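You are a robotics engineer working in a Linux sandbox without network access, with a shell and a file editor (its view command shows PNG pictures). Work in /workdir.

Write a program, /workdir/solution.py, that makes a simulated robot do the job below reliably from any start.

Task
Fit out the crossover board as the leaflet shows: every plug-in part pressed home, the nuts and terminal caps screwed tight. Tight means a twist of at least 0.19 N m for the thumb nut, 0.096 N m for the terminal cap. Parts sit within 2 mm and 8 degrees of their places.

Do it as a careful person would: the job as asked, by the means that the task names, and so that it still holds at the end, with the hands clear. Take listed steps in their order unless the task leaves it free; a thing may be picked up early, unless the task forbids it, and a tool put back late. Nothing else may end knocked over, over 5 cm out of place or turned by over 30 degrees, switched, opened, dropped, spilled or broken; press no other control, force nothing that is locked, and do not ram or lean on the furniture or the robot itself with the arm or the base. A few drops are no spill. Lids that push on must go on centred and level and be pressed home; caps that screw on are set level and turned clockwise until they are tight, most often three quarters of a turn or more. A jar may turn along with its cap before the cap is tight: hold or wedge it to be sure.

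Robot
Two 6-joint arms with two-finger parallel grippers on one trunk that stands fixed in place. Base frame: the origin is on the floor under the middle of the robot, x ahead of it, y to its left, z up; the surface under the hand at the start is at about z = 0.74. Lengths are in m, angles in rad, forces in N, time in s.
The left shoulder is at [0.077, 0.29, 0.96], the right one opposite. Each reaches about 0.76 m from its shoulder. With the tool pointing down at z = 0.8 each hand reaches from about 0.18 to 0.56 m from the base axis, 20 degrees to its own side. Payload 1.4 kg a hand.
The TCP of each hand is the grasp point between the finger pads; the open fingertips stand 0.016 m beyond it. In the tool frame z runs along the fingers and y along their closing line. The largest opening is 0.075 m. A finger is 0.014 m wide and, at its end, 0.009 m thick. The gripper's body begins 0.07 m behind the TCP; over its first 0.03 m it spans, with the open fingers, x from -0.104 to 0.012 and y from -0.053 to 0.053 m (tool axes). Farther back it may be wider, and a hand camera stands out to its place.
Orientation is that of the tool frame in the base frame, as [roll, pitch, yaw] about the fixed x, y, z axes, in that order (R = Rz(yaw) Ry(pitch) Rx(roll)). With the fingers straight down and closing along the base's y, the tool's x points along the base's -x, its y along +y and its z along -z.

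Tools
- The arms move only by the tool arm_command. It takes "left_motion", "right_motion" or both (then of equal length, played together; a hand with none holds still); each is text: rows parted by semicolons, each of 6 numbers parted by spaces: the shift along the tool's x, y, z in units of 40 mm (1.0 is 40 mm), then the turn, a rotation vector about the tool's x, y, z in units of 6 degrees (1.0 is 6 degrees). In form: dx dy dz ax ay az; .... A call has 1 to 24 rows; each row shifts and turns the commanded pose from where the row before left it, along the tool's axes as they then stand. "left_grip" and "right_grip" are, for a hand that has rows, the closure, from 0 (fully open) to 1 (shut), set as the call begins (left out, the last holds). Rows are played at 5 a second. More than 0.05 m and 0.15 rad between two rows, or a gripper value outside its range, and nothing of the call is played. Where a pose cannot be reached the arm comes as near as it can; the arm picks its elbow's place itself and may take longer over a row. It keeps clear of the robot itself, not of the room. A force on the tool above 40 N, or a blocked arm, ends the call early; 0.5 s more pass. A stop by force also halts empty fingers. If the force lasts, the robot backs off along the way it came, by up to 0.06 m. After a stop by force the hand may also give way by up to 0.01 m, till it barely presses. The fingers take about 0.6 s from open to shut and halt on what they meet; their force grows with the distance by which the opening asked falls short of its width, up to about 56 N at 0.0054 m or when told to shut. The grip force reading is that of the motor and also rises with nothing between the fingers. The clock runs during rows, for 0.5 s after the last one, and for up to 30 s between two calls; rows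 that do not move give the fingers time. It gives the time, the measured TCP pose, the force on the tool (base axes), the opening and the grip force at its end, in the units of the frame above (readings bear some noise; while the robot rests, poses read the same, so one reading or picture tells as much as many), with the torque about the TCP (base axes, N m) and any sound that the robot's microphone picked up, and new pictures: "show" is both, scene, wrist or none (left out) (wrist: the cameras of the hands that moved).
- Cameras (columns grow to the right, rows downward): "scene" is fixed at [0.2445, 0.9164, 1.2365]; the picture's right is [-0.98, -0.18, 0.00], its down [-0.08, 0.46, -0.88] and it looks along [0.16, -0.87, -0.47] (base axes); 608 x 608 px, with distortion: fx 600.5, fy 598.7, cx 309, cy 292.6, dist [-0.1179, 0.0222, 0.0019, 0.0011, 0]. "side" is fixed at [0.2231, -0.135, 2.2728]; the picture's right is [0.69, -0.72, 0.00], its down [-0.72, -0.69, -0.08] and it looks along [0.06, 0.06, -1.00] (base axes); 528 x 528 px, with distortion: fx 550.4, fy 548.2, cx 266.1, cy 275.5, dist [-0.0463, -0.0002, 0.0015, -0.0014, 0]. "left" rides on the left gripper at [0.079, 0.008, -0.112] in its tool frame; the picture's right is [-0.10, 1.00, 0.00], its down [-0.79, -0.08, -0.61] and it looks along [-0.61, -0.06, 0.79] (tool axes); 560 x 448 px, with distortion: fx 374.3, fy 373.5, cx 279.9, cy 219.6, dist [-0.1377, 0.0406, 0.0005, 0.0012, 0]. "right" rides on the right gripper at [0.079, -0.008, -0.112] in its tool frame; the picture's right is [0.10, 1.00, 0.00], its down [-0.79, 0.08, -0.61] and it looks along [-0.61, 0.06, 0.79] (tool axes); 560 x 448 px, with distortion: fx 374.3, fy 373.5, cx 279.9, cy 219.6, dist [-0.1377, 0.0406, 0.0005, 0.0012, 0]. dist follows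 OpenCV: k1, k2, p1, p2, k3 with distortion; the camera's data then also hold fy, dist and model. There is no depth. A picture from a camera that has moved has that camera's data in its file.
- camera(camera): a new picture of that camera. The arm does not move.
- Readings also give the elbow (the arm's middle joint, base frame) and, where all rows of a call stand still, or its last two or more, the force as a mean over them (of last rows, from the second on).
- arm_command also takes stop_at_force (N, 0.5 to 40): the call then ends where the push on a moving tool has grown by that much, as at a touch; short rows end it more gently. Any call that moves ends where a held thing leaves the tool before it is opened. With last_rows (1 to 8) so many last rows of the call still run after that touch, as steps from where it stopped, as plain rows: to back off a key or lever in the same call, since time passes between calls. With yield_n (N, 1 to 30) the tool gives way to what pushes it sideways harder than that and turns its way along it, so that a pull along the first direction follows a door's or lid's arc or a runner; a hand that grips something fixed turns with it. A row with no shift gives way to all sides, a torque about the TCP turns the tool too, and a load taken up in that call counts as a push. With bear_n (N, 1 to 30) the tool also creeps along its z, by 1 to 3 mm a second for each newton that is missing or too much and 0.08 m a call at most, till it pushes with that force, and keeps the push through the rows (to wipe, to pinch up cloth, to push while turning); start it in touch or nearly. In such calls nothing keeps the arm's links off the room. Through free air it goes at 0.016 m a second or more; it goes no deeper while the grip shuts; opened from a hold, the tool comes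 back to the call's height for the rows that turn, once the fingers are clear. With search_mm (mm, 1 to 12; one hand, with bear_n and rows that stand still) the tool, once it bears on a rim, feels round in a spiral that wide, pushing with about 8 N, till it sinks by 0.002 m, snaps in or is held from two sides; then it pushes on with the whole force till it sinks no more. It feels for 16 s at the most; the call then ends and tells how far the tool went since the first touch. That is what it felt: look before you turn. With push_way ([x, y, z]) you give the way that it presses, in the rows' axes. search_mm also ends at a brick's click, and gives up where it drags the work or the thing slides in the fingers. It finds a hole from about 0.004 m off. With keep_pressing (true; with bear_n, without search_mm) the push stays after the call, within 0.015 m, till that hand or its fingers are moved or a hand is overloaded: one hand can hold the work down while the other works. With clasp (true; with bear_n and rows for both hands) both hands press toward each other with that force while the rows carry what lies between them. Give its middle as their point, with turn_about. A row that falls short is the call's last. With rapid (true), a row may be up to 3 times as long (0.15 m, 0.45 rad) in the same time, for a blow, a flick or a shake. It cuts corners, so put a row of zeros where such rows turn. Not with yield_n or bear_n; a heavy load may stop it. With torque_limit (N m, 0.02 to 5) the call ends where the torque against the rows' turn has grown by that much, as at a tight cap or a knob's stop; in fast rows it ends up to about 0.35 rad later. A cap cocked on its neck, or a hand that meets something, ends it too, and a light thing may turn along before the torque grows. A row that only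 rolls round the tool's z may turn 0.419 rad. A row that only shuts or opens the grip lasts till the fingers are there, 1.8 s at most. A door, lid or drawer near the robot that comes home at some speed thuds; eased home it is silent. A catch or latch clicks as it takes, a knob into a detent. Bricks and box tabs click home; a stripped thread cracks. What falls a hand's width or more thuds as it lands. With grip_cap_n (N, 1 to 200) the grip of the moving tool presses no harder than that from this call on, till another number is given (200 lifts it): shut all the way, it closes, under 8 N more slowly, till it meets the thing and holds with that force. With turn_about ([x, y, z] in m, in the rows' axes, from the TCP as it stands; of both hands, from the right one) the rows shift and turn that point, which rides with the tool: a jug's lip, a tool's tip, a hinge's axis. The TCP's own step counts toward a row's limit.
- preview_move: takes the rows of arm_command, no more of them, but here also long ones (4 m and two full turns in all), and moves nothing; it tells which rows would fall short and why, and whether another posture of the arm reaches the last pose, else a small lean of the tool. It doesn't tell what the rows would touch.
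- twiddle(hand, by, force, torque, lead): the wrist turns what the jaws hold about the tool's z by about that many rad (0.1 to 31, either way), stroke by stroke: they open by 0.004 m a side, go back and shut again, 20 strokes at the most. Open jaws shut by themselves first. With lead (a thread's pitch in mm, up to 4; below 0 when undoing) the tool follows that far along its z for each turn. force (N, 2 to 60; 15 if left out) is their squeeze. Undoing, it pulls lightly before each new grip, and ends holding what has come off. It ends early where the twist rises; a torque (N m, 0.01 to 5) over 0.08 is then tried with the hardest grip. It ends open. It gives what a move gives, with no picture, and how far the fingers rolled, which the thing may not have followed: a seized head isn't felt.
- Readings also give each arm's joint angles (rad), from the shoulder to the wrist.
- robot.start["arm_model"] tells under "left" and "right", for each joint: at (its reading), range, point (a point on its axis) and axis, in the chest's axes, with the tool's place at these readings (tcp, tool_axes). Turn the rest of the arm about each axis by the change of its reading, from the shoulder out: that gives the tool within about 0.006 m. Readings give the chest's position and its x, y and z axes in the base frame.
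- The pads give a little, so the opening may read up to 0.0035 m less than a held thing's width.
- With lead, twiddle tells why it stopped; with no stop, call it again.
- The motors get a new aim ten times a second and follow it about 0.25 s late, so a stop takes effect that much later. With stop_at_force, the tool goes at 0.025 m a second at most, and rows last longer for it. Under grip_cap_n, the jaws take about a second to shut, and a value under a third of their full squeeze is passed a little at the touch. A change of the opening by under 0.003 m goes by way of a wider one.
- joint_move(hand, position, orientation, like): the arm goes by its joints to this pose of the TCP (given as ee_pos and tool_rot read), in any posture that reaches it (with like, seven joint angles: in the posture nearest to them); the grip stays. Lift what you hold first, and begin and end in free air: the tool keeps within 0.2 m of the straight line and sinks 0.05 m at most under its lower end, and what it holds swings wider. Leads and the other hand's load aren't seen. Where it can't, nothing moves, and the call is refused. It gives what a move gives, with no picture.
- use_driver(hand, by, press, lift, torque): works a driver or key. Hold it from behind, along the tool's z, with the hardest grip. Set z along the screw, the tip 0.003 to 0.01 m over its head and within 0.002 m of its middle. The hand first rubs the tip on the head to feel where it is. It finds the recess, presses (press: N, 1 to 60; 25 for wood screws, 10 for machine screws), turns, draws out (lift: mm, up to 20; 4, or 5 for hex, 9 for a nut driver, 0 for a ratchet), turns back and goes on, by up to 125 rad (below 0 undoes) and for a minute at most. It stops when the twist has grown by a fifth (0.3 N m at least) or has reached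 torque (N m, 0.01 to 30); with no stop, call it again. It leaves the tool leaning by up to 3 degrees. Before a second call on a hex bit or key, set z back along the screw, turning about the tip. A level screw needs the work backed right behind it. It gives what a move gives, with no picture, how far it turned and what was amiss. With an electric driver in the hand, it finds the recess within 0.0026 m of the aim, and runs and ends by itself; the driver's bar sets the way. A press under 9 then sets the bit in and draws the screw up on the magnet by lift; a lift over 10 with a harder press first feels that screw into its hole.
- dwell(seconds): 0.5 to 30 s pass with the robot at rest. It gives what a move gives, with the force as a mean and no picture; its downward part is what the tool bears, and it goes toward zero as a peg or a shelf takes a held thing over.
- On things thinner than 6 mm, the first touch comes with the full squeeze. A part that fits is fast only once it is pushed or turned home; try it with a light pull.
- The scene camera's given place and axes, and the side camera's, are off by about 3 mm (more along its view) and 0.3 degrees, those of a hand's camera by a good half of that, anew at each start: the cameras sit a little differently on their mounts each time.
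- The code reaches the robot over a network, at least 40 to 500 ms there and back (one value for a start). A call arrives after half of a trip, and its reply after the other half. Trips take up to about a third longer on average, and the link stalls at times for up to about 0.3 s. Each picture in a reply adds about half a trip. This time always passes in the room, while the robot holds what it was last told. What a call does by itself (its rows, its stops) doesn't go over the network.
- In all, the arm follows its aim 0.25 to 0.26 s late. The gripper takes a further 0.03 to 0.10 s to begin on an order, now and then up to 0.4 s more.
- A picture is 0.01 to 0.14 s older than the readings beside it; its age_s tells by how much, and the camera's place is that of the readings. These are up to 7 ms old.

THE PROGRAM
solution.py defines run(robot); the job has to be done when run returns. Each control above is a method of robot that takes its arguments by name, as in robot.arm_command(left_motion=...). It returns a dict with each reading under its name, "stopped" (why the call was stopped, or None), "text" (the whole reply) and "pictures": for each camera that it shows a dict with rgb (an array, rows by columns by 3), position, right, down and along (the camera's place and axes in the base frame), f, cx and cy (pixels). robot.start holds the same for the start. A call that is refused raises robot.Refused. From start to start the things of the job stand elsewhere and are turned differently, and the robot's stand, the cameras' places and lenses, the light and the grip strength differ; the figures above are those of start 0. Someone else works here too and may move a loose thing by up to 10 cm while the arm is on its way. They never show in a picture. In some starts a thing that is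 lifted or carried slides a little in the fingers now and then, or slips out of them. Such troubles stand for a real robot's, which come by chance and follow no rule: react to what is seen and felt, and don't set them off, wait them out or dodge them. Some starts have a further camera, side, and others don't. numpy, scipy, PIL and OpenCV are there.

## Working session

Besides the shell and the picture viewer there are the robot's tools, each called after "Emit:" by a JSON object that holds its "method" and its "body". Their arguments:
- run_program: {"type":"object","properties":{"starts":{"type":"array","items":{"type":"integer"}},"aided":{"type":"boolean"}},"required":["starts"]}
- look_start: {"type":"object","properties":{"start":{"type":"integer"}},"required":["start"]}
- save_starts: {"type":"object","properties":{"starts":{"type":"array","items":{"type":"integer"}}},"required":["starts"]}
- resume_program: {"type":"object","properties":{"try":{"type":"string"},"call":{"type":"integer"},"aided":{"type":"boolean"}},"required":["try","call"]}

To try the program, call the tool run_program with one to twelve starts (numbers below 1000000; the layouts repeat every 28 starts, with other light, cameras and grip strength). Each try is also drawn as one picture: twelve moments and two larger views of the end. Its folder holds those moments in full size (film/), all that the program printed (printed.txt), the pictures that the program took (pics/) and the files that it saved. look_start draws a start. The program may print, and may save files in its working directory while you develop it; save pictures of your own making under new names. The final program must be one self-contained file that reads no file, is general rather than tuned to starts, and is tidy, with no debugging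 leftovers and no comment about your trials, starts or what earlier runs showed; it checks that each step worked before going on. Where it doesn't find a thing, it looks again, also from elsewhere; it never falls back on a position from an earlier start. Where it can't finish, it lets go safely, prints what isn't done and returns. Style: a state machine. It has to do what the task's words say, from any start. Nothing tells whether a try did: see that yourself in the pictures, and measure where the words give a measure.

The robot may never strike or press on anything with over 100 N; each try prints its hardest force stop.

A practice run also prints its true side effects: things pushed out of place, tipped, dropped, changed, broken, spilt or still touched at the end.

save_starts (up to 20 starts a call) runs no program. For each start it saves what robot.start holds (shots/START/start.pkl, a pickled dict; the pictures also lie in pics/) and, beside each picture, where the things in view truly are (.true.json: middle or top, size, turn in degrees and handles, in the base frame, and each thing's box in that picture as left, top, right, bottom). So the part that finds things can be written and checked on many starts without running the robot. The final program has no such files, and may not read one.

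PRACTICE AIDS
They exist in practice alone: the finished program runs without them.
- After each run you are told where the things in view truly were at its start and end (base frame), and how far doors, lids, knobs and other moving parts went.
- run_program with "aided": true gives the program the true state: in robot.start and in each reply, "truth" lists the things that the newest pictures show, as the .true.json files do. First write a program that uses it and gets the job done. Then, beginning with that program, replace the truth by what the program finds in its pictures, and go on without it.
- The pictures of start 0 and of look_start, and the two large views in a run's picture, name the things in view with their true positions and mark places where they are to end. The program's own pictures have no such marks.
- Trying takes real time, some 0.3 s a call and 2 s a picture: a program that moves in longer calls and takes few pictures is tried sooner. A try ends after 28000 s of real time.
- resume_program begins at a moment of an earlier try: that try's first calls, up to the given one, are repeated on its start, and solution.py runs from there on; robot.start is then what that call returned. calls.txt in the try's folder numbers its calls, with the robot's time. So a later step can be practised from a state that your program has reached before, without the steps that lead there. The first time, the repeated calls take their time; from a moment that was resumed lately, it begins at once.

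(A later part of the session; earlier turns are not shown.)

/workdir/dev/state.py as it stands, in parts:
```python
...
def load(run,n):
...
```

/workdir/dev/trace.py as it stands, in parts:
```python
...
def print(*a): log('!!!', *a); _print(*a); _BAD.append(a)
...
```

```bash
cd /workdir; sed -n 2080,2480p solution.py
```

```text
    def __init__(self, robot):
        super().__init__(robot)
        self.leaflet = self.last_seen = None
        self.spares, self.mistaken = [], []

    def find_leaflet(self, views, margin):
        """Take the leaflet for an obstacle, which reaches margin mm beyond what the views suggest."""
        picture = self.robot.start['pictures']['scene']
        low, high = np.array([(50, -340), (380, 340)])
        if self.leaflet is not None:
            low, high = np.maximum(low, self.leaflet[:2, 3] - 130), np.minimum(high, self.leaflet[:2, 3] + 130)
            points = apply(self.leaflet, leaflet_probes()[0][:, 0])
            views = sorted(views, key=lambda view: -view.sees(view.project(points)).sum())[:8]
        self.leaflet = search_leaflet([View(picture, self.calibration.arms['base'] @ camera_pose(picture))] + views, low, high)
        sheet = Solid(self.leaflet @ shift([8, 0, 140]), [13 + margin / 4, 216 + margin, 165])
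        prop = Solid(self.leaflet @ shift([57, 0, 140]), [62 + margin / 4, 165 + 1.6 * margin, 165])
        foot = Solid(self.leaflet @ turn(1, -LEAFLET_SLANT) @ shift([95, 0, 0]), [95, 212 + margin, 3])
        self.backdrop = [BACK_OF_BENCH, sheet, prop, foot]

    def seat_cameras(self):
        for arm in self.arms:
            view = self.view(arm, self.robot.start['pictures'][arm.side])
            seat, support, information = fit_seat(view, arm.side, arm.opening)
            if support > 0.4:
                self.calibration.seats[arm.side] = (seat, np.linalg.cholesky(information).T)
        self.calibration.fit()

    def lock_on(self, arm):
        """Search a view from high above for the board, and take it as the arm's first sighting."""
        calibration, views = self.calibration, []
        for _ in range(6):
            for joints in self.viewpoints(arm, np.zeros(3), (300, 350), (55, 85), views, (8, 16)):
                views.append(self.view(arm, self.picture(arm.side, self.go_alone(arm, joints))))
                view, fits = views[-1], []
                area = min(3 * calibration.doubt(arm.side, arm.joints), 130)
                for view.pose in search_board(view, area, np.array([-5, -2.5, 0, 2.5, 5]) * DEG)[:4]:
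                    fits.append(track_board(view, FITTINGS, 8) or (None, None, 0))
                view.pose, information, good = max(fits, key=lambda fit: fit[2])[:3]
                if good >= 40:
                    calibration.add(arm.side, arm.joints, arm.sense, view.pose, information)
                    calibration.fit(4)
                    return view
                view.pose = arm.pose @ arm.mount
        raise Trouble('the board is not to be found')

    def calibrate(self, arm, count):
        """Look at the board in the postures about which the least is known, until the arm has count sightings of it."""
        views = []
        for _ in range(2 * count):
            if len(self.calibration.sightings[arm.side]) >= count:
                break
            target = np.array([0, self.random.uniform(-70, 70), 0])
            choices = [joints for joints in self.viewpoints(arm, target, (190, 260), (50, 88), count=40) if joints[2] > BENT]
            if choices:
                doubts = np.array([self.calibration.doubt(arm.side, joints) for joints in choices])
                with suppress(NoWay):
                    views.append(self.look_from(arm, choices[np.argmin(np.abs(doubts - 4))]))
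        return views

    def find_board(self):
        self.seat_cameras()
        self.find_leaflet([], 80)
        views = []
        for arm in self.arms:
            views.append(self.lock_on(arm))
            self.find_leaflet(views, 60)
            views += self.calibrate(arm, 6)
        return views

    def nearer_arm(self, point):
        return min(self.arms, key=lambda arm: norm(arm.foot[:3, 3] - point))

    def survey(self, area, views):
        """Add to the views until each spot of an area of the table has been seen from two sides."""
        spots = np.stack(np.meshgrid(*map(np.arange, area[0] + 5, area[1], (25, 25)), TABLE + 8), -1).reshape(-1, 3)
        spots = spots[gaps(np.c_[spots, np.zeros(len(spots))][:, None], self.backdrop) > 10]
        lens = {arm: self.view(arm, self.robot.start['pictures'][arm.side]) for arm in self.arms}

        def shows(view):
            return view.sees(view.project(spots)) & (norm(spots - view.eye) < 430) & (unit(view.eye - spots)[:, 2] > 0.68)

        wanted = np.maximum(2 - sum((shows(view) for view in views), np.zeros(len(spots))), 0)
        for _ in range(26):
            if np.sum(wanted ** 2) <= 0.015 * len(spots):
                break
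            side = spots[np.argmax(wanted * (2000 + spots[:, 1])), 1]
            targets = self.random.choice(spots, 3, p=unit(wanted * np.exp((spots[:, 1] - side).clip(None, 0) / 120)) ** 2)
            options = []
            for target in targets:
                arm = self.nearer_arm(target)
                for joints in self.viewpoints(arm, target, (250, 340), (55, 88), aims=(0, 14), count=8):
                    lens[arm].pose = self.calibration.camera(arm.side, joints)
                    fresh = min([norm(view.eye - lens[arm].eye) for view in views] + [80]) / 80
                    options.append((fresh * shows(lens[arm]) @ wanted ** 2, arm, joints))
            gain, arm, joints = max(options, key=lambda option: option[0], default=(0, None, None))
            if gain:
                with suppress(NoWay):
                    views.append(self.look_from(arm, joints))
                    wanted = np.maximum(wanted - shows(views[-1]), 0)
            else:
                wanted[norm(spots[:, None] - targets).min(1) < 40] = 0
        return views

    def take_stock(self, area, views):
        """Replace what is known of the loose parts in an area of the table by what the views show."""
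        x, y = np.meshgrid(*map(np.arange, area[0], area[1], (3.0, 3.0)), indexing='ij')
        grid = np.stack([x, y, np.where((np.abs(x) < 95) & (np.abs(y) < 150), 8, -6)], -1)
        dots = np.concatenate([grid, 0 * grid[..., :1]], -1)[..., None, :]
        known = self.loose() + self.spares
        inside = [part for part in known if np.all((part.pose[:2, 3] > area[0] + 10) & (part.pose[:2, 3] < area[1] - 10))]
        self.parts, self.spares = [part for part in self.parts if part not in known], []
        total, weights = colour_maps(views, grid, self.backdrop[1:] + self.things())
        total *= ((gaps(dots, self.backdrop[1:]) > 12) & (x > TABLE_FRONT + 8))[..., None]
        for group, count in product(PLAINEST_FIRST, (2, 5)):
            total *= gaps(dots, self.things())[..., None] > 4
            kinds = [kind for kind in group if self.missing(kind)]
            spots = [(kind, *spot) for kind in kinds
                     for spot in colour_spots(kind, total, weights, grid, self.missing(kind) + (3 if kind.colour in HUES else 5))]
            spots += [(part.kind, part.pose[:3, 3], 0.5) for part in inside if part.kind in kinds
                      and not any(kind is part.kind and norm((spot - part.pose[:3, 3])[:2]) < 6 for kind, spot, _ in spots)]
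            found = [self.sight(*spot, views, count) for spot in spots]
            found += [part for part in known if part.kind in kinds and part not in inside + self.spares]
            for part in sorted(filter(None, found), key=lambda part: -part.score):
                if not self.is_taken(part):
                    (self.parts if self.missing(part.kind) else self.spares).append(part)

    def loose(self):
        return [part for part in self.parts if not part.place and part.in_hand is None]

    def missing(self, kind):
        return max(sum(place.kind is kind for place in PLACES) - sum(part.kind is kind for part in self.parts), 0)

    def is_taken(self, part):
        """Whether something else is known to be where the part seems to lie, or it has twice been looked for there in vain."""
        middle, lying = part.pose[:3, 3], [each for each in self.parts if each.in_hand is None]
        core = place_balls(part.pose, part_balls(part.kind) * [0.55, 0.55, 0.55, 0])
        return (gaps(core, [each.solids[0] for each in lying if not each.rough]) < -1
                or any(norm(each.pose[:2, 3] - middle[:2]) < max(16, each.kind.half[0]) for each in lying)
                or sum(kind is part.kind and norm(spot - middle) < 12 for kind, spot in self.mistaken) > 1)

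    def is_printed(self, pose, support):
        """Whether a poor fit lies so close to the leaflet that it may be one of its pictures."""
        return support < 0.68 and gaps(np.append(pose[:3, 3], 0)[None], self.backdrop[1:]) < 14

    def sight(self, kind, spot, clarity, views, count):
        """The part near the spot, if it is there, as the best two of the count nearest views show it."""
        ring, solids = spot + norm(kind.half) * np.array([EX, EY, -EX, -EY]), BOARD + RAILS + self.things()
        merits = [view.sees(view.project(ring)).mean() ** 2 * view.scale(spot) * unit(view.eye - spot)[2] ** 2 for view in views]
        fits = []
        for view in [views[k] for k in np.argsort(merits)[::-1][:count] if merits[k] > 0.2]:
            pose, support = self.fit_resting(kind, [view], spot, 13 if kind is LOAD else max(9, 0.8 * kind.half[0]), solids, 2)
            fits.append((support, likeness(kind, pose, [view], solids), pose, view))
        if not fits:
            return None
        fits = sorted(fits, key=lambda fit: -fit[0] - fit[1])[:2]
        support, colour = np.mean([fit[:2] for fit in fits], 0)
        part = Part(kind, max(fits, key=lambda fit: fit[0])[2], support + colour + clarity, support < 0.64)
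        self.orient(part, [fit[3] for fit in fits], solids)
        likely = support > 0.3 and colour > (0.05 if kind is LOAD else 0.15) and support + colour > 0.62
        return part if likely and not self.is_printed(part.pose, support) else None

    @staticmethod
    def fit_resting(kind, views, spot, reach, solids, count):
        """The best fit to the views of a part that rests on the table, the board or a rail, and its support."""
        x, y = spot[:2]
        edge = gaps(np.array([[x, y, -1, 0]]), BOARD + RAILS)
        levels = [TABLE] * bool(edge > -0.5 or max(abs(x) - 90, abs(y) - 145) > 0) + [0] * bool(edge < reach)
        poses = np.concatenate([resting_poses(kind, x, y, level) for level in levels])
        moves = square_grid(reach, 1.5, (-1.5, 1.5) if len(views) > 1 else (0,))
        scores = outline_scores(kind, views, poses, moves, solids)
        if not kind.pitch:
            scores *= 0.85 + 0.15 * poses[:, 2, 2:3]
        fits = [fit_part(kind, views, pose, spread_along(inv(pose), [5, 5, 2], [1, 1, 8]), solids, (4, 3, 2))[:2]
                for pose in best_few(poses, moves, scores, count)]
        return max(fits, key=lambda fit: fit[1])

    @staticmethod
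    def fit_leaning(kind, views, spot, solids):
        """The best fit to the views of a part in any attitude, and its support."""
        poses, moves = leaning_poses(kind, spot), square_grid(10, 2, np.arange(-8, 15, 2))
        fits = [fit_part(kind, views, pose, spread_along(np.eye(4), [4] * 3, [10] * 3), solids, (6, 4, 3, 2))[:2]
                for pose in best_few(poses, moves, outline_scores(kind, views, poses, moves, solids, 1.0), 10)]
        corners = np.c_[body_edges(kind)[0][:, -1], np.zeros(len(body_edges(kind)[0]))]
        sunk = [-gaps(place_balls(pose, corners), [TABLE_TOP] + BOARD + RAILS) for pose, _ in fits]
        return max(((pose, support - 0.04 * max(depth - 2, 0)) for (pose, support), depth in zip(fits, sunk)), key=lambda fit: fit[1])

    @staticmethod
    def orient(part, views, solids):
        """Turn the part's pose so that it has its top where the views show it; a coil is the same either way up."""
        kind, poses = part.kind, part.pose @ turnings(part.kind)
        evidence = poses[:, 2, 2] if kind in COILS else top_evidence(kind, views, poses, solids)
        part.pose = poses[np.argmax(evidence + 1.5 * bool(kind.torque) * (poses[:, 2, 2] > 0.9))]
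        part.oriented = kind in COILS or (kind is not CAN and lead_of_best(evidence, poses) > 4)
        if kind.torque:
            part.pose = fit_part(kind, views, part.pose, spread_along(np.eye(4), [1.5] * 3, [0.5] * 3), solids)[0]

    def measure(self, part, views, leaning):
        """Fit a loose part, or one that looks like it, to close views; tell whether they bear it out."""
        spot, fits = part.pose[:3, 3], []
        solids = BOARD + RAILS + [solid for solid in self.things(part) if solid.distance(spot) > 2]
        twins = {place.kind for place in PLACES if place.kind is LOOKALIKES.get(part.kind) and not (part.sure or self.filled(place))}
        for kind in [part.kind, *twins]:
            pose, support = self.fit_resting(kind, views, spot, 12, solids, 5)
            if leaning:
                other, better = self.fit_leaning(kind, views, spot, solids)
                pose, support = (other, better) if better > support + 0.04 else (pose, support)
            fits.append((support, kind, pose))
        support, kind, pose = max(fits, key=lambda fit: fit[0] + 0.03 * (fit[1] is part.kind))
        colour = likeness(kind, pose, views, solids)
        dull = kind is LOAD or (kind.colour not in HUES and support > 0.68)
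        least = 0.0 if kind in (CEMENT, LOAD) and support > 0.6 else 0.11 if dull else 0.25
        if support < 0.42 or colour < least or self.is_printed(pose, support):
            return False
        part.kind, part.pose, part.score, part.rough = kind, pose, support + colour + 1, support < 0.68 and not leaning
        part.sure = support > 0.68
        self.orient(part, views, solids)
        return True

    def filled(self, place):
        return next((part for part in self.parts if part.place is place), None)

    def look_closely(self, point, count, views=()):
        """The views, and count more of a point from other sides."""
        arm, views = self.nearer_arm(point), list(views)
        for _ in range(count):
            views += [self.look_from(arm, joints) for joints in self.viewpoints(arm, point, apart_from=views)]
        return views

    def is_seated(self, part, views):
        """Whether the views bear out that a part is where it was put."""
        kind, solids = part.kind, BOARD + self.things(part)
        pose, support, _ = fit_part(kind, views, part.pose, spread_along(np.eye(4), [1, 1, 3], [1, 1, 2]), solids)
        off = (pose - part.pose)[:3, 3]
        coloured = kind.colour not in HUES or support > 0.75 or likeness(kind, pose, views, solids) > 0.15
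        return support > 0.45 and norm(off[:2]) < 2 and abs(off[2]) < 2.5 and coloured

    def confirm(self, part, views):
        """Whether a part is where it was put, as the views or else fresh ones show."""
        return self.is_seated(part, views) or self.is_seated(part, self.look_closely(part.pose[:3, 3], 3))

    def inspect(self, part):
        """Look at a loose part from close by, and tell whether it is there."""
        views, there = [], False
        for count in (2, 1):
            views = self.look_closely(part.pose[:3, 3], count, views)
            there = bool(views) and self.measure(part, views, count == 1)
            propped = gaps(place_balls(part.pose, part_balls(part.kind)), BOARD + RAILS + self.things(part)) < 3
            if there and not (part.rough or propped):
                break
        for other in self.parts:
            if there and other.rough and norm(other.pose[:3, 3] - part.pose[:3, 3]) < 70:
                self.measure(other, views, True)
        return there


# ------------------------------------------------------------------ handling

FULL_GRIP, GENTLE_GRIP = 200, 20


class Handler(Looker):
    """Picks parts up, looks at them in the hand, passes them on and lays them aside."""

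    @property
    def holder(self):
        return next((arm for arm in self.arms if arm.load), None)

    def check_hold(self, arm, view, shifts=(2, 0.4, 2), turns=(0.7, 4, 0.7)):
        """Measure with a hand's own camera how the part sits in its fingers, and tell whether it has moved in them.

        That camera tells little along its line of sight, so a large change has to fit much better than a small one."""
        part = arm.load
        kind, pose, axes = part.kind, arm.pose @ part.in_hand, inv(part.in_hand)
        x, _, z = (part.in_hand - arm.mount)[:3, 3]
        slight = spread_along(axes @ turn(1, np.arctan2(x, z)), (1, 0.3, 0.4), (0.3, 0.5, 0.3))
        near, support, _ = fit_part(kind, [view], pose, slight, radii=(4, 3, 2))
        far, better = refit(kind, view, pose, spread_along(axes, shifts, turns))
        first, second = (view.project(apply(fit, part_balls(kind)[:, :3])) for fit in (near, far))
        gain = (better - support) * (norm(first - second).max() > 1.5 * view.scale(pose[:3, 3]))
        moved = gain > 0.2 and support < 0.48
        part.in_hand, part.steady = inv(arm.pose) @ (far if moved else near), support > 0.42 and gain < 0.17
        return moved

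    def close_in(self, arm, part, grasp):
        """Bring the open fingers round a part; they are lined up with it before their tips get there."""
        arm.clear_opening = arm.opening
        depth = FINGER_TIP + 3 - apply(inv(grasp), part_balls(part.kind)[:, :3])[:, 2].min()
        backs = [min(depth, APPROACH - 8)] + [7] * bool(depth > 18) + [0]
        for back in backs:
            tool = part.pose @ grasp @ shift([0, 0, -back])
            for allowed in (3.5, 4.5):
                self.slide(arm, tool, 0.35 if back == backs[0] else 0.15, hold=1)
                if norm(self.settle(arm, tool)) < allowed:
                    break
            else:
                raise Trouble('the fingers have met something')

    def take(self, arm, part, widths, force=FULL_GRIP):
        """Shut the fingers on a part that is between the widths wide. It comes to lie in the middle between them, and
        square to the pads where the opening tells of its flanks."""
        kind = part.kind
        self.grip(arm, 0, hold=1 if force == FULL_GRIP else 4, grip_cap_n=force)
        if not widths[0] - 4.5 < arm.opening < widths[1] + 1.5:
            raise Trouble(f'the fingers have missed the {kind.name}')
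        part.in_hand = hold = inv(arm.pose) @ part.pose
        flanks = [unit(hold[1, :3] * [1, 1, 0])] if kind.round else [EX, EY, -EX, -EY]
        ways = [hold[:3, :3] @ flank for flank in flanks if -4.5 < arm.opening - norm(flank * kind.size) < 1.5]
        way = max([way for way in ways if way[1] > 0.55], key=lambda way: way[1], default=EY)
        hold[:3, :3] = Rotation.from_rotvec(np.cross(way, EY) / np.sinc(np.arccos(min(way[1], 1)) / np.pi)).as_matrix() @ hold[:3, :3]
        hold[1, 3] = (arm.opening + 1.5 - np.abs(hold[1, :3]) @ kind.size) / 2 * np.round(hold[1, 2])
        for each in self.arms:
            each.load = part if each is arm else None

    def let_go(self, arm):
        part, arm.load = arm.load, None
        part.pose, part.in_hand = arm.pose @ part.in_hand, None
        arm.clear_opening = arm.opening + 2 * MARGINS[2] + 2

    def rise(self, arm):
        """How far a hand has to rise for its part to be clear of the things next to it."""
        balls = place_balls(arm.pose @ arm.load.in_hand, part_balls(arm.load.kind))
        middle = np.append(balls[:, :2].mean(0), balls[:, 2].min())
        tops = [(solid.centre + solid.extent)[2] for solid in self.things() if solid.distance(middle) < 12]
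        return max([30] + [top + 10 - middle[2] for top in tops])

    def withdraw(self, arm, **options):
        """Take a hand out of a tight spot: with a load it rises, without one it opens and backs off."""
        if not arm.load and arm.opening < arm.clear_opening - 1.5:
            self.play({arm: arm.joints[None]}, {arm: arm.clear_opening}, hold=1, grip_cap_n=FULL_GRIP)
        goal = shift([0, 0, self.rise(arm)]) @ arm.pose if arm.load else arm.pose @ shift([0, 0, -APPROACH + 5])
        path = np.clip(arm.solve(between(arm.pose, goal, 8)), JOINT_LOW, JOINT_HIGH)
        arm.clear_opening = None
        return self.follow({arm: path}, 0.3, hold=1, **options)

    def get_clear(self):
        """After a mishap, give up a part that has left the fingers, and take the hands out of tight spots."""
        self.call('dwell', seconds=0.6)
        for arm in self.arms:
            if arm.has_lost_load:
                self.parts.remove(arm.load)
                arm.load, self.last_seen = None, arm.pose[:3, 3]
        for arm in self.arms:
            if arm.clear_opening is not None:
                self.withdraw(arm)

    def pick_up(self, arm, part, grasp):
        kind, grasps = part.kind, Grasps(part.kind, grasp[None])
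        width, margin = grasps.width[0], self.margins(arm, part, grasps)[0][0]
        square = np.abs(grasp[2, 1]) < 0.02 and (kind.round or np.abs(grasp[:2, 1]).max() > 0.999)
        reply = self.go_alone(arm, arm.solve(part.pose @ grasp @ shift([0, 0, -APPROACH])), min(width + 2 * margin, OPEN))
        view, solids = self.look(arm, reply), BOARD + RAILS + self.things(part)
        if share_in_sight(kind, view, part.pose, solids) > 0.4:
            pose, support = refit(kind, view, part.pose, spread_along(inv(part.pose), [2, 2, 0.7], [0.5, 0.5, 2]), solids)
            coloured = kind.colour not in HUES or likeness(kind, pose, [view], solids) > 0.1
            if support < 0.3 or norm((pose - part.pose)[:3, 3]) > 6 or not coloured:
                raise Trouble(f'the {kind.name} is not where it was')
            part.pose = pose
        self.close_in(arm, part, grasp)
        self.take(arm, part, (width, width) if square else (min(kind.size), width), FULL_GRIP if square else GENTLE_GRIP)
        view = self.look(arm, self.withdraw(arm, show='wrist'))
        self.check_hold(arm, view, *() if square else ((2, 2, 1), (2, 4, 8)))

    def meet(self, giver, stands, opening):
        """Take both arms to the first of the stands that they can get to; returns the reply."""
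        taker = self.other(giver)
        for offer, wait in islice(stands, 6):
            with suppress(NoWay):
                return self.travel({giver: offer, taker: wait}, {taker: opening}, show='wrist')
        raise Trouble('the hands cannot meet')

    def watches(self, arm, sides, farthest):
        """Stands at which the other hand's camera looks at the held part from one of its sides."""
        viewer, draw = self.other(arm), lambda low, high: self.random.uniform(low, high, 400)
        tools = (self.random.choice(sides, 400) @ shift(draw(160, farthest)[:, None] * EZ) @ turn(0, np.pi)
                 @ turn(2, draw(-np.pi, np.pi)) @ turn(0, -draw(4, 16) * DEG) @ inv(viewer.mount))
        tools = tools[hands_gap(arm.load.in_hand @ tools, arm.opening, OPEN) > 23]
        if len(tools):
            for offer, watch in self.meetings(arm, inv(arm.load.in_hand), self.random.choice(tools, 6000), 0):
                if self.room_between({arm: offer, viewer: watch}, {arm: arm.opening, viewer: OPEN}) > 22:
                    yield offer, watch

    def present(self, arm, used):
        """Hold a part up to the other hand's camera so that its pins show, from a side not yet used; returns that view.

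        The can is shown from nearly straight below, other parts from about their own level."""
        part, viewer = arm.load, self.other(arm)
        kind, grasp = part.kind, inv(part.in_hand)
        hand, body = Hand(grasp, arm.opening), Solid(np.eye(4), kind.half, kind.round)
        pins = np.vstack([pin_strokes(kind).reshape(-1, 3) * end for end in ((1,) if kind.round else (1, -1))])
        best, leeway = (165 * DEG, 15 * DEG) if kind is CAN else (90 * DEG, 53 * DEG)
        slants = self.random.uniform(-1, 1, 100)
        sides = turn(2, self.random.uniform(-np.pi, np.pi, 100)) @ turn(1, best + leeway * slants)
        merits = [np.mean(~hand.hides(160 * way, pins) & ~body.hides(160 * way, pins)) - 0.8 * abs(slant) * leeway
                  - np.mean(hand.hides(160 * way, part_balls(kind)[:, :3]))
                  - 0.5 * sum(norm(way - side) < 0.6 * leeway for side in used)
                  for way, slant in zip(sides[:, :3, 2], slants)]
        stands = (stand for count in range(4, 64, 3) for stand in self.watches(arm, sides[np.argsort(merits)[-count:]], 196 + count))
        return self.look(viewer, self.meet(arm, stands, OPEN))

    def showings(self, arm, count):
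        """Views of a held part from several sides, each with the part's pose in it and its support; they also correct the hold."""
```

```bash
cd /workdir; sed -n 2480,2966p solution.py
```

```text
        """Views of a held part from several sides, each with the part's pose in it and its support; they also correct the hold."""
        part, used = arm.load, []
        for _ in range(count):
            view, own, steady = self.present(arm, used), self.look(arm), part.steady
            steady &= not self.check_hold(arm, own)
            held, axes = arm.pose @ part.in_hand, inv(part.in_hand)
            pose, support = refit(part.kind, view, held, spread_along(axes, [2.5] * 3, [1, 3 if steady else 8, 1]))
            slips = spread_along(axes, (1, 0, 1), (0, 1 / DEG, 0))
            slip = slips @ untwist(inv(held) @ pose)
            if support > 0.55 and (not steady or abs(slip[4]) > 4 * DEG):
                part.in_hand = part.in_hand @ twist(slip @ slips)
                self.check_hold(arm, own, turns=(0.7, 0.7, 0.7))
            part.steady |= steady or support > 0.58 - 0.08 * part.moves
            used.append(unit(apply(inv(pose), view.eye)))
            yield view, pose, support

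    def find_roll(self, arm):
        """Turn the can's pose in the hand so that it has its pins where two views of its bottom agree that they are."""
        part, angles, found = arm.load, np.arange(0, 180, 0.5) * DEG, []
        for view, pose, _ in self.showings(arm, 5):
            evidence = roll_evidence(view, pose, turn(2, angles))
            if evidence is None:
                part.in_hand, found = part.in_hand @ turn(0, np.pi), []
            elif evidence.max() > 0.15:
                roll = angles[np.argmax(evidence)]
                near = [wrap(other - roll, np.pi) for other in found if abs(wrap(other - roll, np.pi)) < 4 * DEG]
                found.append(roll)
                if near:
                    part.in_hand = part.in_hand @ turn(2, roll + np.mean(near + [0]))
                    return
        raise Trouble('the pins of the can capacitor are not to be seen')

    def find_top(self, arm):
        """Turn a part's pose in the hand so that it has its top where it is seen."""
        part, kind, turns, evidence = arm.load, arm.load.kind, turnings(arm.load.kind), 0
        for view, pose, support in self.showings(arm, 3):
            evidence = evidence + support * top_evidence(kind, [view], pose @ turns)
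            if kind.torque:
                evidence += 0.4 * top_evidence(kind, [self.look(arm)], arm.pose @ part.in_hand @ turns)
            if lead_of_best(evidence, turns) > 1.5 + bool(kind.torque) and (part.steady or np.argmax(evidence)):
                break
        part.steady &= evidence.max() > -1 - part.moves
        evidence[0] += 1.5 * part.oriented
        part.in_hand = part.in_hand @ turns[np.argmax(evidence)]
        if np.argmax(evidence) and kind.torque:
            next(self.showings(arm, 1))

    def examine(self, arm):
        """Find out with both hands' cameras how the part sits in the fingers, and which way up."""
        part = arm.load
        if part.kind is CAN:
            self.find_roll(arm)
        elif part.kind.pitch or not part.oriented:
            self.find_top(arm)
        else:
            for _ in self.showings(arm, 3):
                if part.steady:
                    break
        part.oriented = True

    def hand_over(self, giver, taken):
        """Pass a part on to the other hand's grasp taken, unless it has shifted so that the hands would touch."""
        taker, part = self.other(giver), giver.load
        width, before = Grasps(part.kind, taken[None]).width[0], part.in_hand
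        stands = (stand for _ in range(10) for stand in self.meetings(giver, inv(before), taken))
        reply = self.meet(giver, stands, width + 2 * MARGINS[1])
        views = [self.look(arm, reply) for arm in (giver, taker)]
        self.check_hold(giver, views[0])
        if hands_apart(part.kind, inv(part.in_hand), Grasps(part.kind, taken[None]))[0] < 0.5:
            return
        part.pose, support = refit(part.kind, views[1], giver.pose @ part.in_hand, spread_along(np.eye(4), [1.5] * 3, [1] * 3))
        if support < 0.25:
            raise Trouble(f'the {part.kind.name} is not where it should be')
        self.close_in(taker, part, taken)
        self.take(taker, part, (width, width))
        giver.clear_opening, taker.clear_opening = giver.opening + 2 * MARGINS[2] + 2, None
        self.grip(giver, giver.clear_opening, grip_cap_n=FULL_GRIP)
        reply = self.follow({arm: self.line(arm, arm.pose @ shift([0, 0, -25])) for arm in self.arms}, 0.3, show='wrist')
        giver.clear_opening = None
        self.check_hold(taker, self.look(taker, reply))
        part.oriented &= part.kind is not CAN

    def lay_aside(self, arm):
        """Put the part on the open table, where it can best be taken from to its place."""
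        part, options = arm.load, []
        place = min((place for place in PLACES if place.kind is part.kind), key=lambda place: bool(self.filled(place)))
        goal = (arm.pose[:3, 3] + place.pose[:3, 3]) / 2 if part.kind.pitch else place.pose[:3, 3]
        for pose in islice(self.free_places(arm, part, goal), 14):
            options.append((self.best_way(Part(part.kind, pose), place)[1] + 0.15 * len(options), pose))
            if np.isfinite([cost for cost, _ in options]).sum() > 5:
                break
        if not options:
            raise Trouble(f'there is no room for the {part.kind.name}')
        pose = min(options, key=lambda option: option[0])[1]
        reply = self.go_alone(arm, arm.solve(shift([0, 0, 28]) @ pose @ inv(part.in_hand)))
        self.check_hold(arm, self.look(arm, reply))
        arm.clear_opening = arm.opening
        self.slide(arm, shift([0, 0, 0.5]) @ pose @ inv(part.in_hand), 0.2, hold=1)
        self.press(arm, part.in_hand[:3, 3], [0, 0, -2], rows=2)
        self.let_go(arm)
        part.moves += 1
        self.withdraw(arm)


# ------------------------------------------------------------------- fitting

LIGHT_GRIP = 10


def chance_to_enter(kind, guesses, spots, blur):
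    """The chance that a part goes in at each of the spots, if the right one is each of the guesses (x, y and turn)."""
    off = np.abs(guesses - spots[..., None, :])
    miss = np.hypot(off[..., 0] + off[..., 2] * kind.pitch / 2, off[..., 1])
    return 0.45 - 0.45 * np.tanh((miss - (1.1 if kind.pitch else 1.5 if kind.torque else 2.2)) / blur)


class Fitter(Handler):
    """Plugs parts in, sets them on their studs and screws them down."""

    @staticmethod
    def offset(arm, pose):
        """Where the part in the hand is from a pose: x, y and turn, and its height."""
        off = untwist(inv(pose) @ arm.pose @ arm.load.in_hand)
        return off[[0, 1, 5]], off[2]

    def touch_down(self, arm, pose, spot, top, bottom):
        """Lower the part at a spot near the pose, from the height top until it rests or reaches the height bottom."""
        part = arm.load
        heights = np.concatenate([[top] * 2, np.arange(top, bottom, -2.0), [bottom]])
        path = arm.solve(pose @ shift([[*spot[:2], z] for z in heights]) @ turn(2, spot[2]) @ inv(part.in_hand))
        aims = arm.aims(np.vstack([pace({arm: np.array([arm.joints, path[0]])}, 0.4)[arm], path]))
        strain = arm.strain(path[-1], part.in_hand[:3, 3], [0, 0, -1.5])
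        self.play({arm: np.vstack([aims, aims[-1] + np.outer([0.5, 1], strain)])}, hold=2)

    @property
    def has_snapped(self):
        return self.sounds.count('snap') > self.sounds.count('pop')

    def press_home(self, arm, pose):
        """Press a plug-in part that rests on its socket, and tell whether it has snapped in."""
        point, rest = arm.load.in_hand[:3, 3], self.offset(arm, pose)[1]
        for force in (17, 26):
            self.press(arm, point, [0, 0, -force])
            if self.has_snapped or self.offset(arm, pose)[1] > rest - 0.2 * force - 2:
                break
        self.press(arm, point, [0, 0, -1])
        return self.has_snapped

    def slip_over(self, arm, place, pose):
        """Let a coil slide down its stud, with a wiggle where it sticks; tell whether it has taken the stud."""
        (spot, height), wiggles = self.offset(arm, pose), [3 * EX, -3 * EX, 3 * EY, -3 * EY]
        while height > 2.5:
            self.touch_down(arm, pose, spot, height, max(height - 10, -1))
            before, (spot, height) = height, self.offset(arm, pose)
            if height > before - 2:
                if height > place.lift - 8 or not wiggles:
                    break
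                spot += wiggles.pop()
        return height < 14

    def find_way_in(self, arm, place, pose):
        """Set the part down at the likeliest spots, one after the other, until it goes into its socket or onto its stud.

        A nut or cap first feels the top of its stud, so that it shows when it sinks below that."""
        kind, lift, self.sounds = place.kind, place.lift, []
        turn_doubt = (2.5 if kind.round else 1.2) * DEG * bool(kind.pitch)
        guesses = np.clip(self.random.standard_t(4, (1500, 3)), -4, 4) * [1.1, 1.1, turn_doubt]
        weights, bias, spot = np.ones(len(guesses)), np.zeros(3), np.zeros(3)
        highest, bottom = lift - 2.5, lift - (2 if kind.pitch else 6)
        if kind.torque:
            self.touch_down(arm, pose, 5 * (inv(pose) @ arm.pose)[:3, 1] * [1, 1, 0], lift + 7, bottom - 1)
            highest = self.offset(arm, pose)[1]
            bottom = highest - 6
        for _ in range(10):
            self.touch_down(arm, pose, spot + bias, lift + 7, bottom)
            landed, height = self.offset(arm, pose)
            chances, highest = chance_to_enter(kind, guesses, landed, 0.5), max(highest, height)
            worth = chances @ weights > 0.2 * np.max(chance_to_enter(kind, guesses, guesses[:200], 1.0) @ weights)
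            if kind.torque:
                if height + 2 < highest < lift + 5:
                    return
            elif not kind.pitch:
                if height < lift - 3 and self.slip_over(arm, place, pose):
                    return
            elif arm.adrift or (height < highest - 3 and not self.has_snapped):
                break
            elif worth and self.press_home(arm, pose):
                return
            if worth or not kind.pitch:
                weights *= 1 - chances
            bias = np.clip(bias + 0.5 * (spot - landed), [-4, -4, -4 * DEG], [4, 4, 4 * DEG])
            spot = guesses[np.argmax(chance_to_enter(kind, guesses, guesses[:200], 1.0) @ weights)]
        arm.load.oriented = kind in COILS
        raise Trouble(f'the {kind.name} does not go in')

    def put_in(self, arm, place):
        """Take the part in the hand to its place; a nut or cap is given its first turn."""
        part, kind, before = arm.load, place.kind, arm.load.in_hand
        (cost,), (pose,), (span,) = self.fitting(arm, place, Grasps(kind, inv(before)[None]))
        if not np.isfinite(cost):
            raise Trouble(f'the {kind.name} cannot be fitted from this grasp')
        reply = self.go_alone(arm, arm.solve(shift([0, 0, place.lift + 15]) @ pose @ inv(before)))
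        moved = self.check_hold(arm, self.look(arm, reply))
        if (moved and part.failures < 3) or not (part.steady or part.failures):
            raise Trouble(f'the {kind.name} has moved in the fingers')
        arm.clear_opening = arm.opening
        self.find_way_in(arm, place, pose)
        if kind.torque:
            entered = shift([0, 0, self.offset(arm, pose)[1]]) @ pose
            self.swing(arm, entered, inv(part.in_hand), 0, -span, push=2, speed=1, torque_limit=0.1)
        self.press(arm, part.in_hand[:3, 3], [0, 0, 0])
        self.let_go(arm)
        part.pose, part.place, part.rough = shift([0, 0, kind.thread]) @ pose, place, False
        return self.look(arm, self.withdraw(arm, show='wrist'))

    def swing(self, arm, pose, grasp, start, end, push=0.0, wait=0, speed=1.8, **options):
        """Turn the hand round a part at the pose, after wait rows for the fingers; returns the reply."""
        rows = pace({arm: arm.solve(pose @ turn(2, np.linspace(start, end, 20)) @ grasp)}, speed)[arm]
        aims = arm.aims(rows) + arm.strain(rows, inv(grasp)[:3, 3], [0, 0, -push])
        return self.play({arm: np.vstack([arm.aim] * wait + [aims])}, hold=1, rapid=speed > 1,
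                         expected=['torque grew', 'left the tool'], **options)

    @staticmethod
    def swung(arm, pose, grasp):
        """How far the hand has turned clockwise from the pose."""
        now = inv(pose) @ arm.pose @ inv(grasp)
        return (0.5 - np.arctan2(now[1, 0], now[0, 0])) % (2 * np.pi) - 0.5

    def screw_down(self, part):
        """Turn a nut or cap that sits on its stud, stroke by stroke, until it is tight."""
        place, kind = part.place, part.kind
        grasps, options = head_grasps(kind), []
        for arm in self.arms:
            costs, poses, spans = self.fitting(arm, place, grasps)
            best = np.argmin(costs + grasps.cost)
            options.append((costs[best] + grasps.cost[best], arm, grasps.poses[best], poses[best], spans[best]))
        cost, arm, grasp, seat, span = min(options, key=lambda option: option[0])
        if not np.isfinite(cost):
            raise Trouble(f'the {kind.name} is out of reach')
        height, wide = part.pose[2, 3] - seat[2, 3], kind.size[0] + 2 * MARGINS[0]
        part.pose = pose = shift([0, 0, height]) @ seat
        self.look(arm, self.go_alone(arm, arm.solve(pose @ grasp @ shift([0, 0, -APPROACH])), wide))
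        self.close_in(arm, part, grasp)
        arm.trim = np.eye(4)
        torque = 1.6 * kind.torque + 0.1
        for stroke in range(int((height + 3) / kind.lead * 2 * np.pi / span) + 3):
            reply = self.swing(arm, pose, grasp, 0, -span, push=1.5 * (stroke == 0), wait=4,
                               grips={arm: 0}, grip_cap_n=LIGHT_GRIP, torque_limit=0.1)
            if arm.opening < kind.size[0] - 5:
                raise Trouble(f'the {kind.name} is not on its stud')
            if reply['stopped'] or height < -1:
                if self.wrench(arm, pose, grasp, span, torque):
                    part.pose = place.pose
                    return self.look(arm, self.withdraw(arm, show='wrist'))
                torque = max(0.9 * torque, 1.4 * kind.torque)
            angle = self.swung(arm, pose, grasp)
            height -= kind.lead * angle / (2 * np.pi)
            part.pose = pose = shift([0, 0, max(height, 0)]) @ seat
            self.swing(arm, pose, grasp, -angle, 0, wait=2, grips={arm: wide})
        raise Trouble(f'the {kind.name} does not get tight')

    def wrench(self, arm, pose, grasp, span, torque):
        """Twist slowly with the full grip for as long as the stroke lasts; tell whether the part stands up to the torque."""
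        self.grip(arm, 0, grip_cap_n=FULL_GRIP, hold=2)
        angle, stopped = self.swung(arm, pose, grasp), False
        for _ in range(8):
            if angle > span - 10 * DEG or arm.opening < 4:
                break
            reply = self.swing(arm, pose, grasp, -angle, -min(angle + 40 * DEG, span), speed=0.25, torque_limit=torque)
            before, angle, stops = angle, self.swung(arm, pose, grasp), 'torque grew' in (reply['stopped'] or '')
            if stopped and stops and angle - before < 6 * DEG:
                return True
            stopped = stops
        return False


# --------------------------------------------------------- the state machine

class State(Enum):
    FIND_BOARD = auto()
    SURVEY = auto()
    CHOOSE = auto()
    LOCATE = auto()
    SEARCH = auto()
    PICK = auto()
    EXAMINE = auto()
    DECIDE = auto()
    SET_DOWN = auto()
    FIT = auto()
    TIGHTEN = auto()
    RECOVER = auto()
    REVIEW = auto()
    FINISH = auto()
    END = auto()


MOST_FAILURES = 12


class Job:
    """Fits out the board place by place. Each state is a method of the same name that returns the next state."""

    def __init__(self, robot):
        self.rig = Fitter(robot)
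        self.done, self.failures = set(), Counter()
        self.views, self.surveyed, self.looked_nearby = [], False, False
        self.place = self.part = None
        self.passes = self.reviews = 0

    def run(self):
        state = State.FIND_BOARD
        while state is not State.END:
            state = self.step(state)

    def step(self, state):
        try:
            return getattr(self, state.name.lower())()
        except (Trouble, ValueError) as trouble:
            print(f'{state.name}: {trouble}')
            self.failures[self.place] += 1
            if self.part:
                self.part.failures += 1
            return State.RECOVER if self.failures[self.place] < MOST_FAILURES + 4 else State.FINISH

    def find_board(self):
        self.views = self.rig.find_board()
        return State.SURVEY

    def survey(self):
        rig = self.rig
        rig.survey(BENCH, self.views)
        rig.find_leaflet(self.views, 0)
        rig.take_stock(BENCH, self.views)
        self.views, self.surveyed = [], True
        return State.CHOOSE

    def choose(self):
        """Go on with the first open place in the leaflet's order; a nut needs its coil."""
        self.part = None
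        for self.place in PLACES:
            below = [place for place in PLACES if (place.x, place.y) == (self.place.x, self.place.y) and place.z < self.place.z]
            if self.place not in self.done and self.failures[self.place] < MOST_FAILURES and self.done.issuperset(below):
                return State.TIGHTEN if self.rig.filled(self.place) else State.LOCATE
        self.place = None
        return State.REVIEW

    def locate(self):
        """Take a close look at a part for the place, above all at one that lies loose on the board."""
        rig, kind = self.rig, self.place.kind
        parts = [part for part in rig.loose() if part.kind is kind or (part.kind is LOOKALIKES.get(kind) and not part.sure)]
        if not parts:
            return State.SEARCH
        self.part = part = min(parts, key=lambda part: (part.kind is not kind, part.failures - 5 * part.on_board, -part.score))
        if not rig.inspect(part):
            rig.parts.remove(part)
            rig.mistaken.append((part.kind, part.pose[:3, 3]))
            rig.last_seen = part.pose[:3, 3]
            return State.SEARCH
        self.looked_nearby = False
        if part.kind is not kind:
            part.sure = True
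            return State.LOCATE
        off = (part.pose - self.place.pose)[:3, 3]
        if norm(off[:2]) > 2 or part.pose[2, 2] < 0.99 or off[2] > (self.place.lift - 2 if kind.torque else 2):
            return State.PICK
        part.place, part.rough = self.place, False
        if not kind.torque:
            self.done.add(self.place)
        return State.CHOOSE

    def search(self):
        """Look around where a part was last seen; if that is not known, or has been of no use, look over the whole bench."""
        rig, spot = self.rig, self.rig.last_seen
        if spot is None:
            rig.mistaken.clear()
        self.looked_nearby, rig.last_seen = spot is not None and not self.looked_nearby, None
        self.failures[self.place] += 1 if self.looked_nearby else 2
        area = np.clip(np.clip(spot[:2], *BENCH) + [[-140], [140]], *BENCH) if self.looked_nearby else BENCH
        rig.take_stock(area, rig.survey(area, []))
        return State.CHOOSE

    def pick(self):
        """Take the part up; if it cannot be reached, move the nearest one away."""
        rig, self.passes = self.rig, 0
        way, _ = rig.best_way(self.part, self.place)
        start = way[0] if way else rig.best_shift(self.part)
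        if start is None:
            middle = self.part.pose[:3, 3]
            others = [part for part in rig.loose() if part is not self.part and norm(part.pose[:3, 3] - middle) < 90]
            self.part = min(others, key=lambda part: norm(part.pose[:3, 3] - middle) + 30 * part.failures, default=None)
            start = self.part and rig.inspect(self.part) and rig.best_shift(self.part)
        if not start:
            raise Trouble(f'the {self.place.kind.name} cannot be reached')
        rig.pick_up(start[0], self.part, start[1])
        if not way:
            return State.SET_DOWN
        return State.DECIDE if self.part.steady and self.part.oriented else State.EXAMINE

    def examine(self):
        self.rig.examine(self.rig.holder)
        return State.DECIDE if self.part.steady else State.SET_DOWN

    def decide(self):
        """Fit the part from the present grasp if that will do; else pass it to the other hand, or lay it aside."""
        rig, arm, part = self.rig, self.rig.holder, self.part
        most = max(4 - self.passes, 0) if part.kind.pitch or part.in_hand[2, 2] > -0.6 else 0
        way = rig.plan_way(self.place, {arm: Grasps(part.kind, inv(part.in_hand)[None])}, min(most, 3))[0]
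        if way is None:
            return State.SET_DOWN
        if len(way) == 1:
            return State.FIT if part.oriented else State.EXAMINE
        self.passes += 1
        rig.hand_over(arm, way[1][1])
        return State.DECIDE if part.steady else State.EXAMINE

    def set_down(self):
        self.failures[self.place] += 1
        self.rig.lay_aside(self.rig.holder)
        return State.CHOOSE

    def fit(self):
        self.check(self.rig.put_in(self.rig.holder, self.place))
        if not self.place.kind.torque:
            self.done.add(self.place)
        return State.CHOOSE

    def tighten(self):
        self.part = part = self.rig.filled(self.place)
        if self.failures[self.place]:
            self.check(*self.rig.look_closely(part.pose[:3, 3], 2))
        self.check(self.rig.screw_down(part))
        self.done.add(self.place)
        return State.CHOOSE

    def check(self, *views):
        if not self.rig.confirm(self.part, views):
            self.reopen(self.part)
            raise Trouble(f'the {self.part.kind.name} does not sit as it should')

    def recover(self):
        """Get the hands clear, and find out what they still hold."""
        rig = self.rig
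        rig.get_clear()
        if not self.surveyed:
            return State.SURVEY if self.views else State.FIND_BOARD
        if not rig.holder:
            return State.CHOOSE if rig.last_seen is None else State.SEARCH
        return State.SET_DOWN if self.part.kind is not self.place.kind or self.part.failures % 4 == 0 else State.EXAMINE

    def review(self):
        """Look the board over, and give each place that is still open another chance."""
        rig, self.reviews = self.rig, self.reviews + 1
        if self.reviews > 2:
            return State.FINISH
        for y in (100, 0, -100):
            views = rig.look_closely(np.array([0, y, 15]), 2)
            for part in [part for part in rig.parts if part.place in self.done and abs(np.clip(part.place.y, -100, 100) - y) <= 50]:
                if not rig.confirm(part, views):
                    print(f'REVIEW: the {part.kind.name} is not in its place')
                    self.reopen(part)
        self.failures.clear()
        return State.FINISH if self.done.issuperset(PLACES) else State.CHOOSE

    def reopen(self, part):
        self.done.discard(part.place)
        part.place, part.rough = None, True

    def finish(self):
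        """Lay down what is still held, park the arms and tell what is not done."""
        rig = self.rig
        for _ in range(3):
            try:
                rig.get_clear()
                if rig.holder:
                    rig.lay_aside(rig.holder)
                rig.travel({arm: PARKED[arm.side] for arm in rig.arms})
                break
            except (Trouble, ValueError) as trouble:
                print(f'FINISH: {trouble}')
        for place in PLACES:
            if place not in self.done:
                print(f'Not done: the {place.kind.name} at x = {place.x} mm, y = {place.y} mm on the board')
        return State.END


def run(robot):
    Job(robot).run()
```

```bash
cd /workdir; ls shots | head -50 | tr '\n' ' '; ls shots/0 shots/0/pics; python - <<'E'
import json,glob
f=sorted(glob.glob('shots/0/**/*.true.json',recursive=True));print(f)
d=json.load(open(f[0]));print(json.dumps(d)[:1500])
E
cat dev/harness.py | head -80
```

```text
0 1 10 11 12 13 14 15 16 17 18 19 2 20 21 22 23 24 25 26 27 28 29 3 30 31 32 33 34 35 36 37 38 39 4 5 6 7 8 9 shots/0:
pics
start.pkl

shots/0/pics:
000_left.json
000_left.png
000_left.true.json
000_right.json
000_right.png
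000_right.true.json
000_scene.json
000_scene.png
000_scene.true.json
000_side.json
000_side.png
000_side.true.json
['shots/0/pics/000_left.true.json', 'shots/0/pics/000_right.true.json', 'shots/0/pics/000_scene.true.json', 'shots/0/pics/000_side.true.json']
{"time_s": 0.0, "things": [{"name": "large coil", "centre": [0.317, -0.516, 0.753], "size": [0.056, 0.056, 0.026], "yaw": -157.0, "tilt": 0, "foot_top_z": [0.74, 0.766]}, {"name": "medium coil", "centre": [0.599, -0.279, 0.751], "size": [0.044, 0.044, 0.022], "yaw": -36.0, "tilt": 0, "foot_top_z": [0.74, 0.762], "box": [10, 292, 49, 324]}, {"name": "small coil", "centre": [0.274, 0.015, 0.749], "size": [0.034, 0.034, 0.018], "yaw": 57.0, "tilt": 0, "foot_top_z": [0.74, 0.758], "box": [125, 12, 172, 58]}, {"name": "film capacitor", "centre": [0.568, 0.109, 0.748], "size": [0.031, 0.016, 0.033], "yaw": -114.0, "tilt": 90, "foot_top_z": [0.74, 0.756], "box": [275, 261, 305, 288]}, {"name": "box capacitor", "centre": [0.404, 0.336, 0.746], "size": [0.026, 0.013, 0.028], "yaw": 35.0, "tilt": 90, "foot_top_z": [0.74, 0.753], "box": [475, 120, 510, 154]}, {"name": "film capacitor", "centre": [0.309, 0.472, 0.748], "size": [0.031, 0.016, 0.033], "yaw": -93.0, "tilt": 90, "foot_top_z": [0.74, 0.756]}, {"name": "can capacitor", "centre": [0.298, 0.167, 0.751], "size": [0.022, 0.022, 0.04], "yaw": 23.0, "tilt": 90, "foot_top_z": [0.74, 0.762], "box": [301, 23, 352, 65]}, {"name": "cement resistor", "centre": [0.555, 0.01, 0.746], "size": [0.026, 0.012, 0.034], "yaw": 111.0, "tilt": 90, "foot_top_z": [0.74, 0.752], "box": [198, 259, 228, 286]}, {"name": "power resistor", "centre": [0.485, 0.428, 0.746], "size": [0.02, 0.012, 0.038], "yaw": 67.0, "tilt": 90, "foot_top_z": [0.74, 0.752], "
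import pickle
import time
import traceback
import sys
import numpy as np
np.set_printoptions(precision=2, suppress=True, linewidth=200)
LOGF = [None]


def log(*a):
    if LOGF[0] is None:
        LOGF[0] = open('log.txt', 'w')
    LOGF[0].write(' '.join(map(str, a)) + '\n'); LOGF[0].flush()


class Recorder:
    """Passes calls on to the robot and records them (pictures lie in pics/)."""

    def __init__(self, robot):
        self._robot = robot
        self.start = robot.start
        self.Refused = robot.Refused
        self.count = 0
        self.last = robot.start
        self._file = open('calls.pkl', 'wb')
        self._save('start', {}, robot.start)

    def _save(self, name, args, reply):
        if isinstance(reply, dict):
            reply = dict(reply)
            reply['pictures'] = {k: {a: b for a, b in p.items() if a != 'rgb'} for k, p in reply.get('pictures', {}).items()}
        pickle.dump((name, args, reply), self._file)
        self._file.flush()

    def __getattr__(self, name):
        def call(**args):
            try:
                reply = getattr(self._robot, name)(**args)
            except self._robot.Refused as e:
                self._save(name, args, 'REFUSED ' + str(e))
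                log('REFUSED', name, e)
                raise
            self.count += 1
            for side, picture in reply.get('pictures', {}).items(): picture['seq'] = (self.count, side)
            self.last = reply
            self._save(name, args, reply)
            return reply
        return call
```

```bash
cd /workdir; python - <<'E'
import json,glob,numpy as np
d=json.load(open('shots/0/pics/000_scene.true.json'))
print(d.keys(),[t['name'] for t in d['things']])
for s in range(28):
    T={}
    for f in glob.glob(f'shots/{s}/pics/*.true.json'):
        for t in json.load(open(f))['things']:
            T[(t['name'],tuple(t.get('centre',t.get('top',[0]))))]=t
    b=[t for t in T.values() if 'board' in t['name']]
    l=[t for t in T.values() if 'leaf' in t['name'] or 'sheet' in t['name']]
    P=np.array([t['centre'] for t in T.values() if 'centre' in t and t['size'][0]<0.07])
    print(s,[(t['centre'][:2],t['yaw']) for t in b+l],'x',P[:,0].min(),P[:,0].max(),'y',P[:,1].min(),P[:,1].max())
E
```

```text
dict_keys(['time_s', 'things']) ['large coil', 'medium coil', 'small coil', 'film capacitor', 'box capacitor', 'film capacitor', 'can capacitor', 'cement resistor', 'power resistor', 'cement resistor', 'tweeter fuse', 'link plug', 'load plug', 'thumb nut', 'thumb nut', 'thumb nut']
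0 [] x 0.274 0.599 y -0.516 0.472
1 [] x 0.349 0.68 y -0.417 0.501
2 [] x 0.36 0.674 y -0.506 0.501
3 [] x 0.273 0.64 y -0.32 0.517
4 [] x 0.316 0.62 y -0.529 0.346
5 [] x 0.325 0.618 y -0.6 0.427
6 [] x 0.265 0.706 y -0.53 0.41
7 [] x 0.375 0.709 y -0.424 0.511
8 [] x 0.328 0.633 y -0.476 0.503
9 [] x 0.215 0.539 y -0.4 0.597
10 [] x 0.253 0.511 y -0.375 0.646
11 [] x 0.266 0.633 y -0.457 0.491
12 [] x 0.259 0.617 y -0.366 0.511
13 [] x 0.274 0.557 y -0.487 0.391
14 [] x 0.219 0.525 y -0.48 0.495
15 [] x 0.278 0.674 y -0.407 0.504
16 [] x 0.324 0.63 y -0.26 0.618
17 [] x 0.347 0.655 y -0.424 0.464
18 [] x 0.374 0.699 y -0.376 0.59
19 [] x 0.281 0.57 y -0.347 0.521
20 [] x 0.324 0.69 y -0.326 0.587
21 [] x 0.264 0.604 y -0.532 0.425
22 [] x 0.298 0.634 y -0.491 0.452
23 [] x 0.215 0.549 y -0.36 0.579
24 [] x 0.273 0.571 y -0.504 0.456
25 [] x 0.268 0.558 y -0.341 0.562
26 [] x 0.232 0.483 y -0.501 0.514
27 [] x 0.331 0.624 y -0.308 0.501
```

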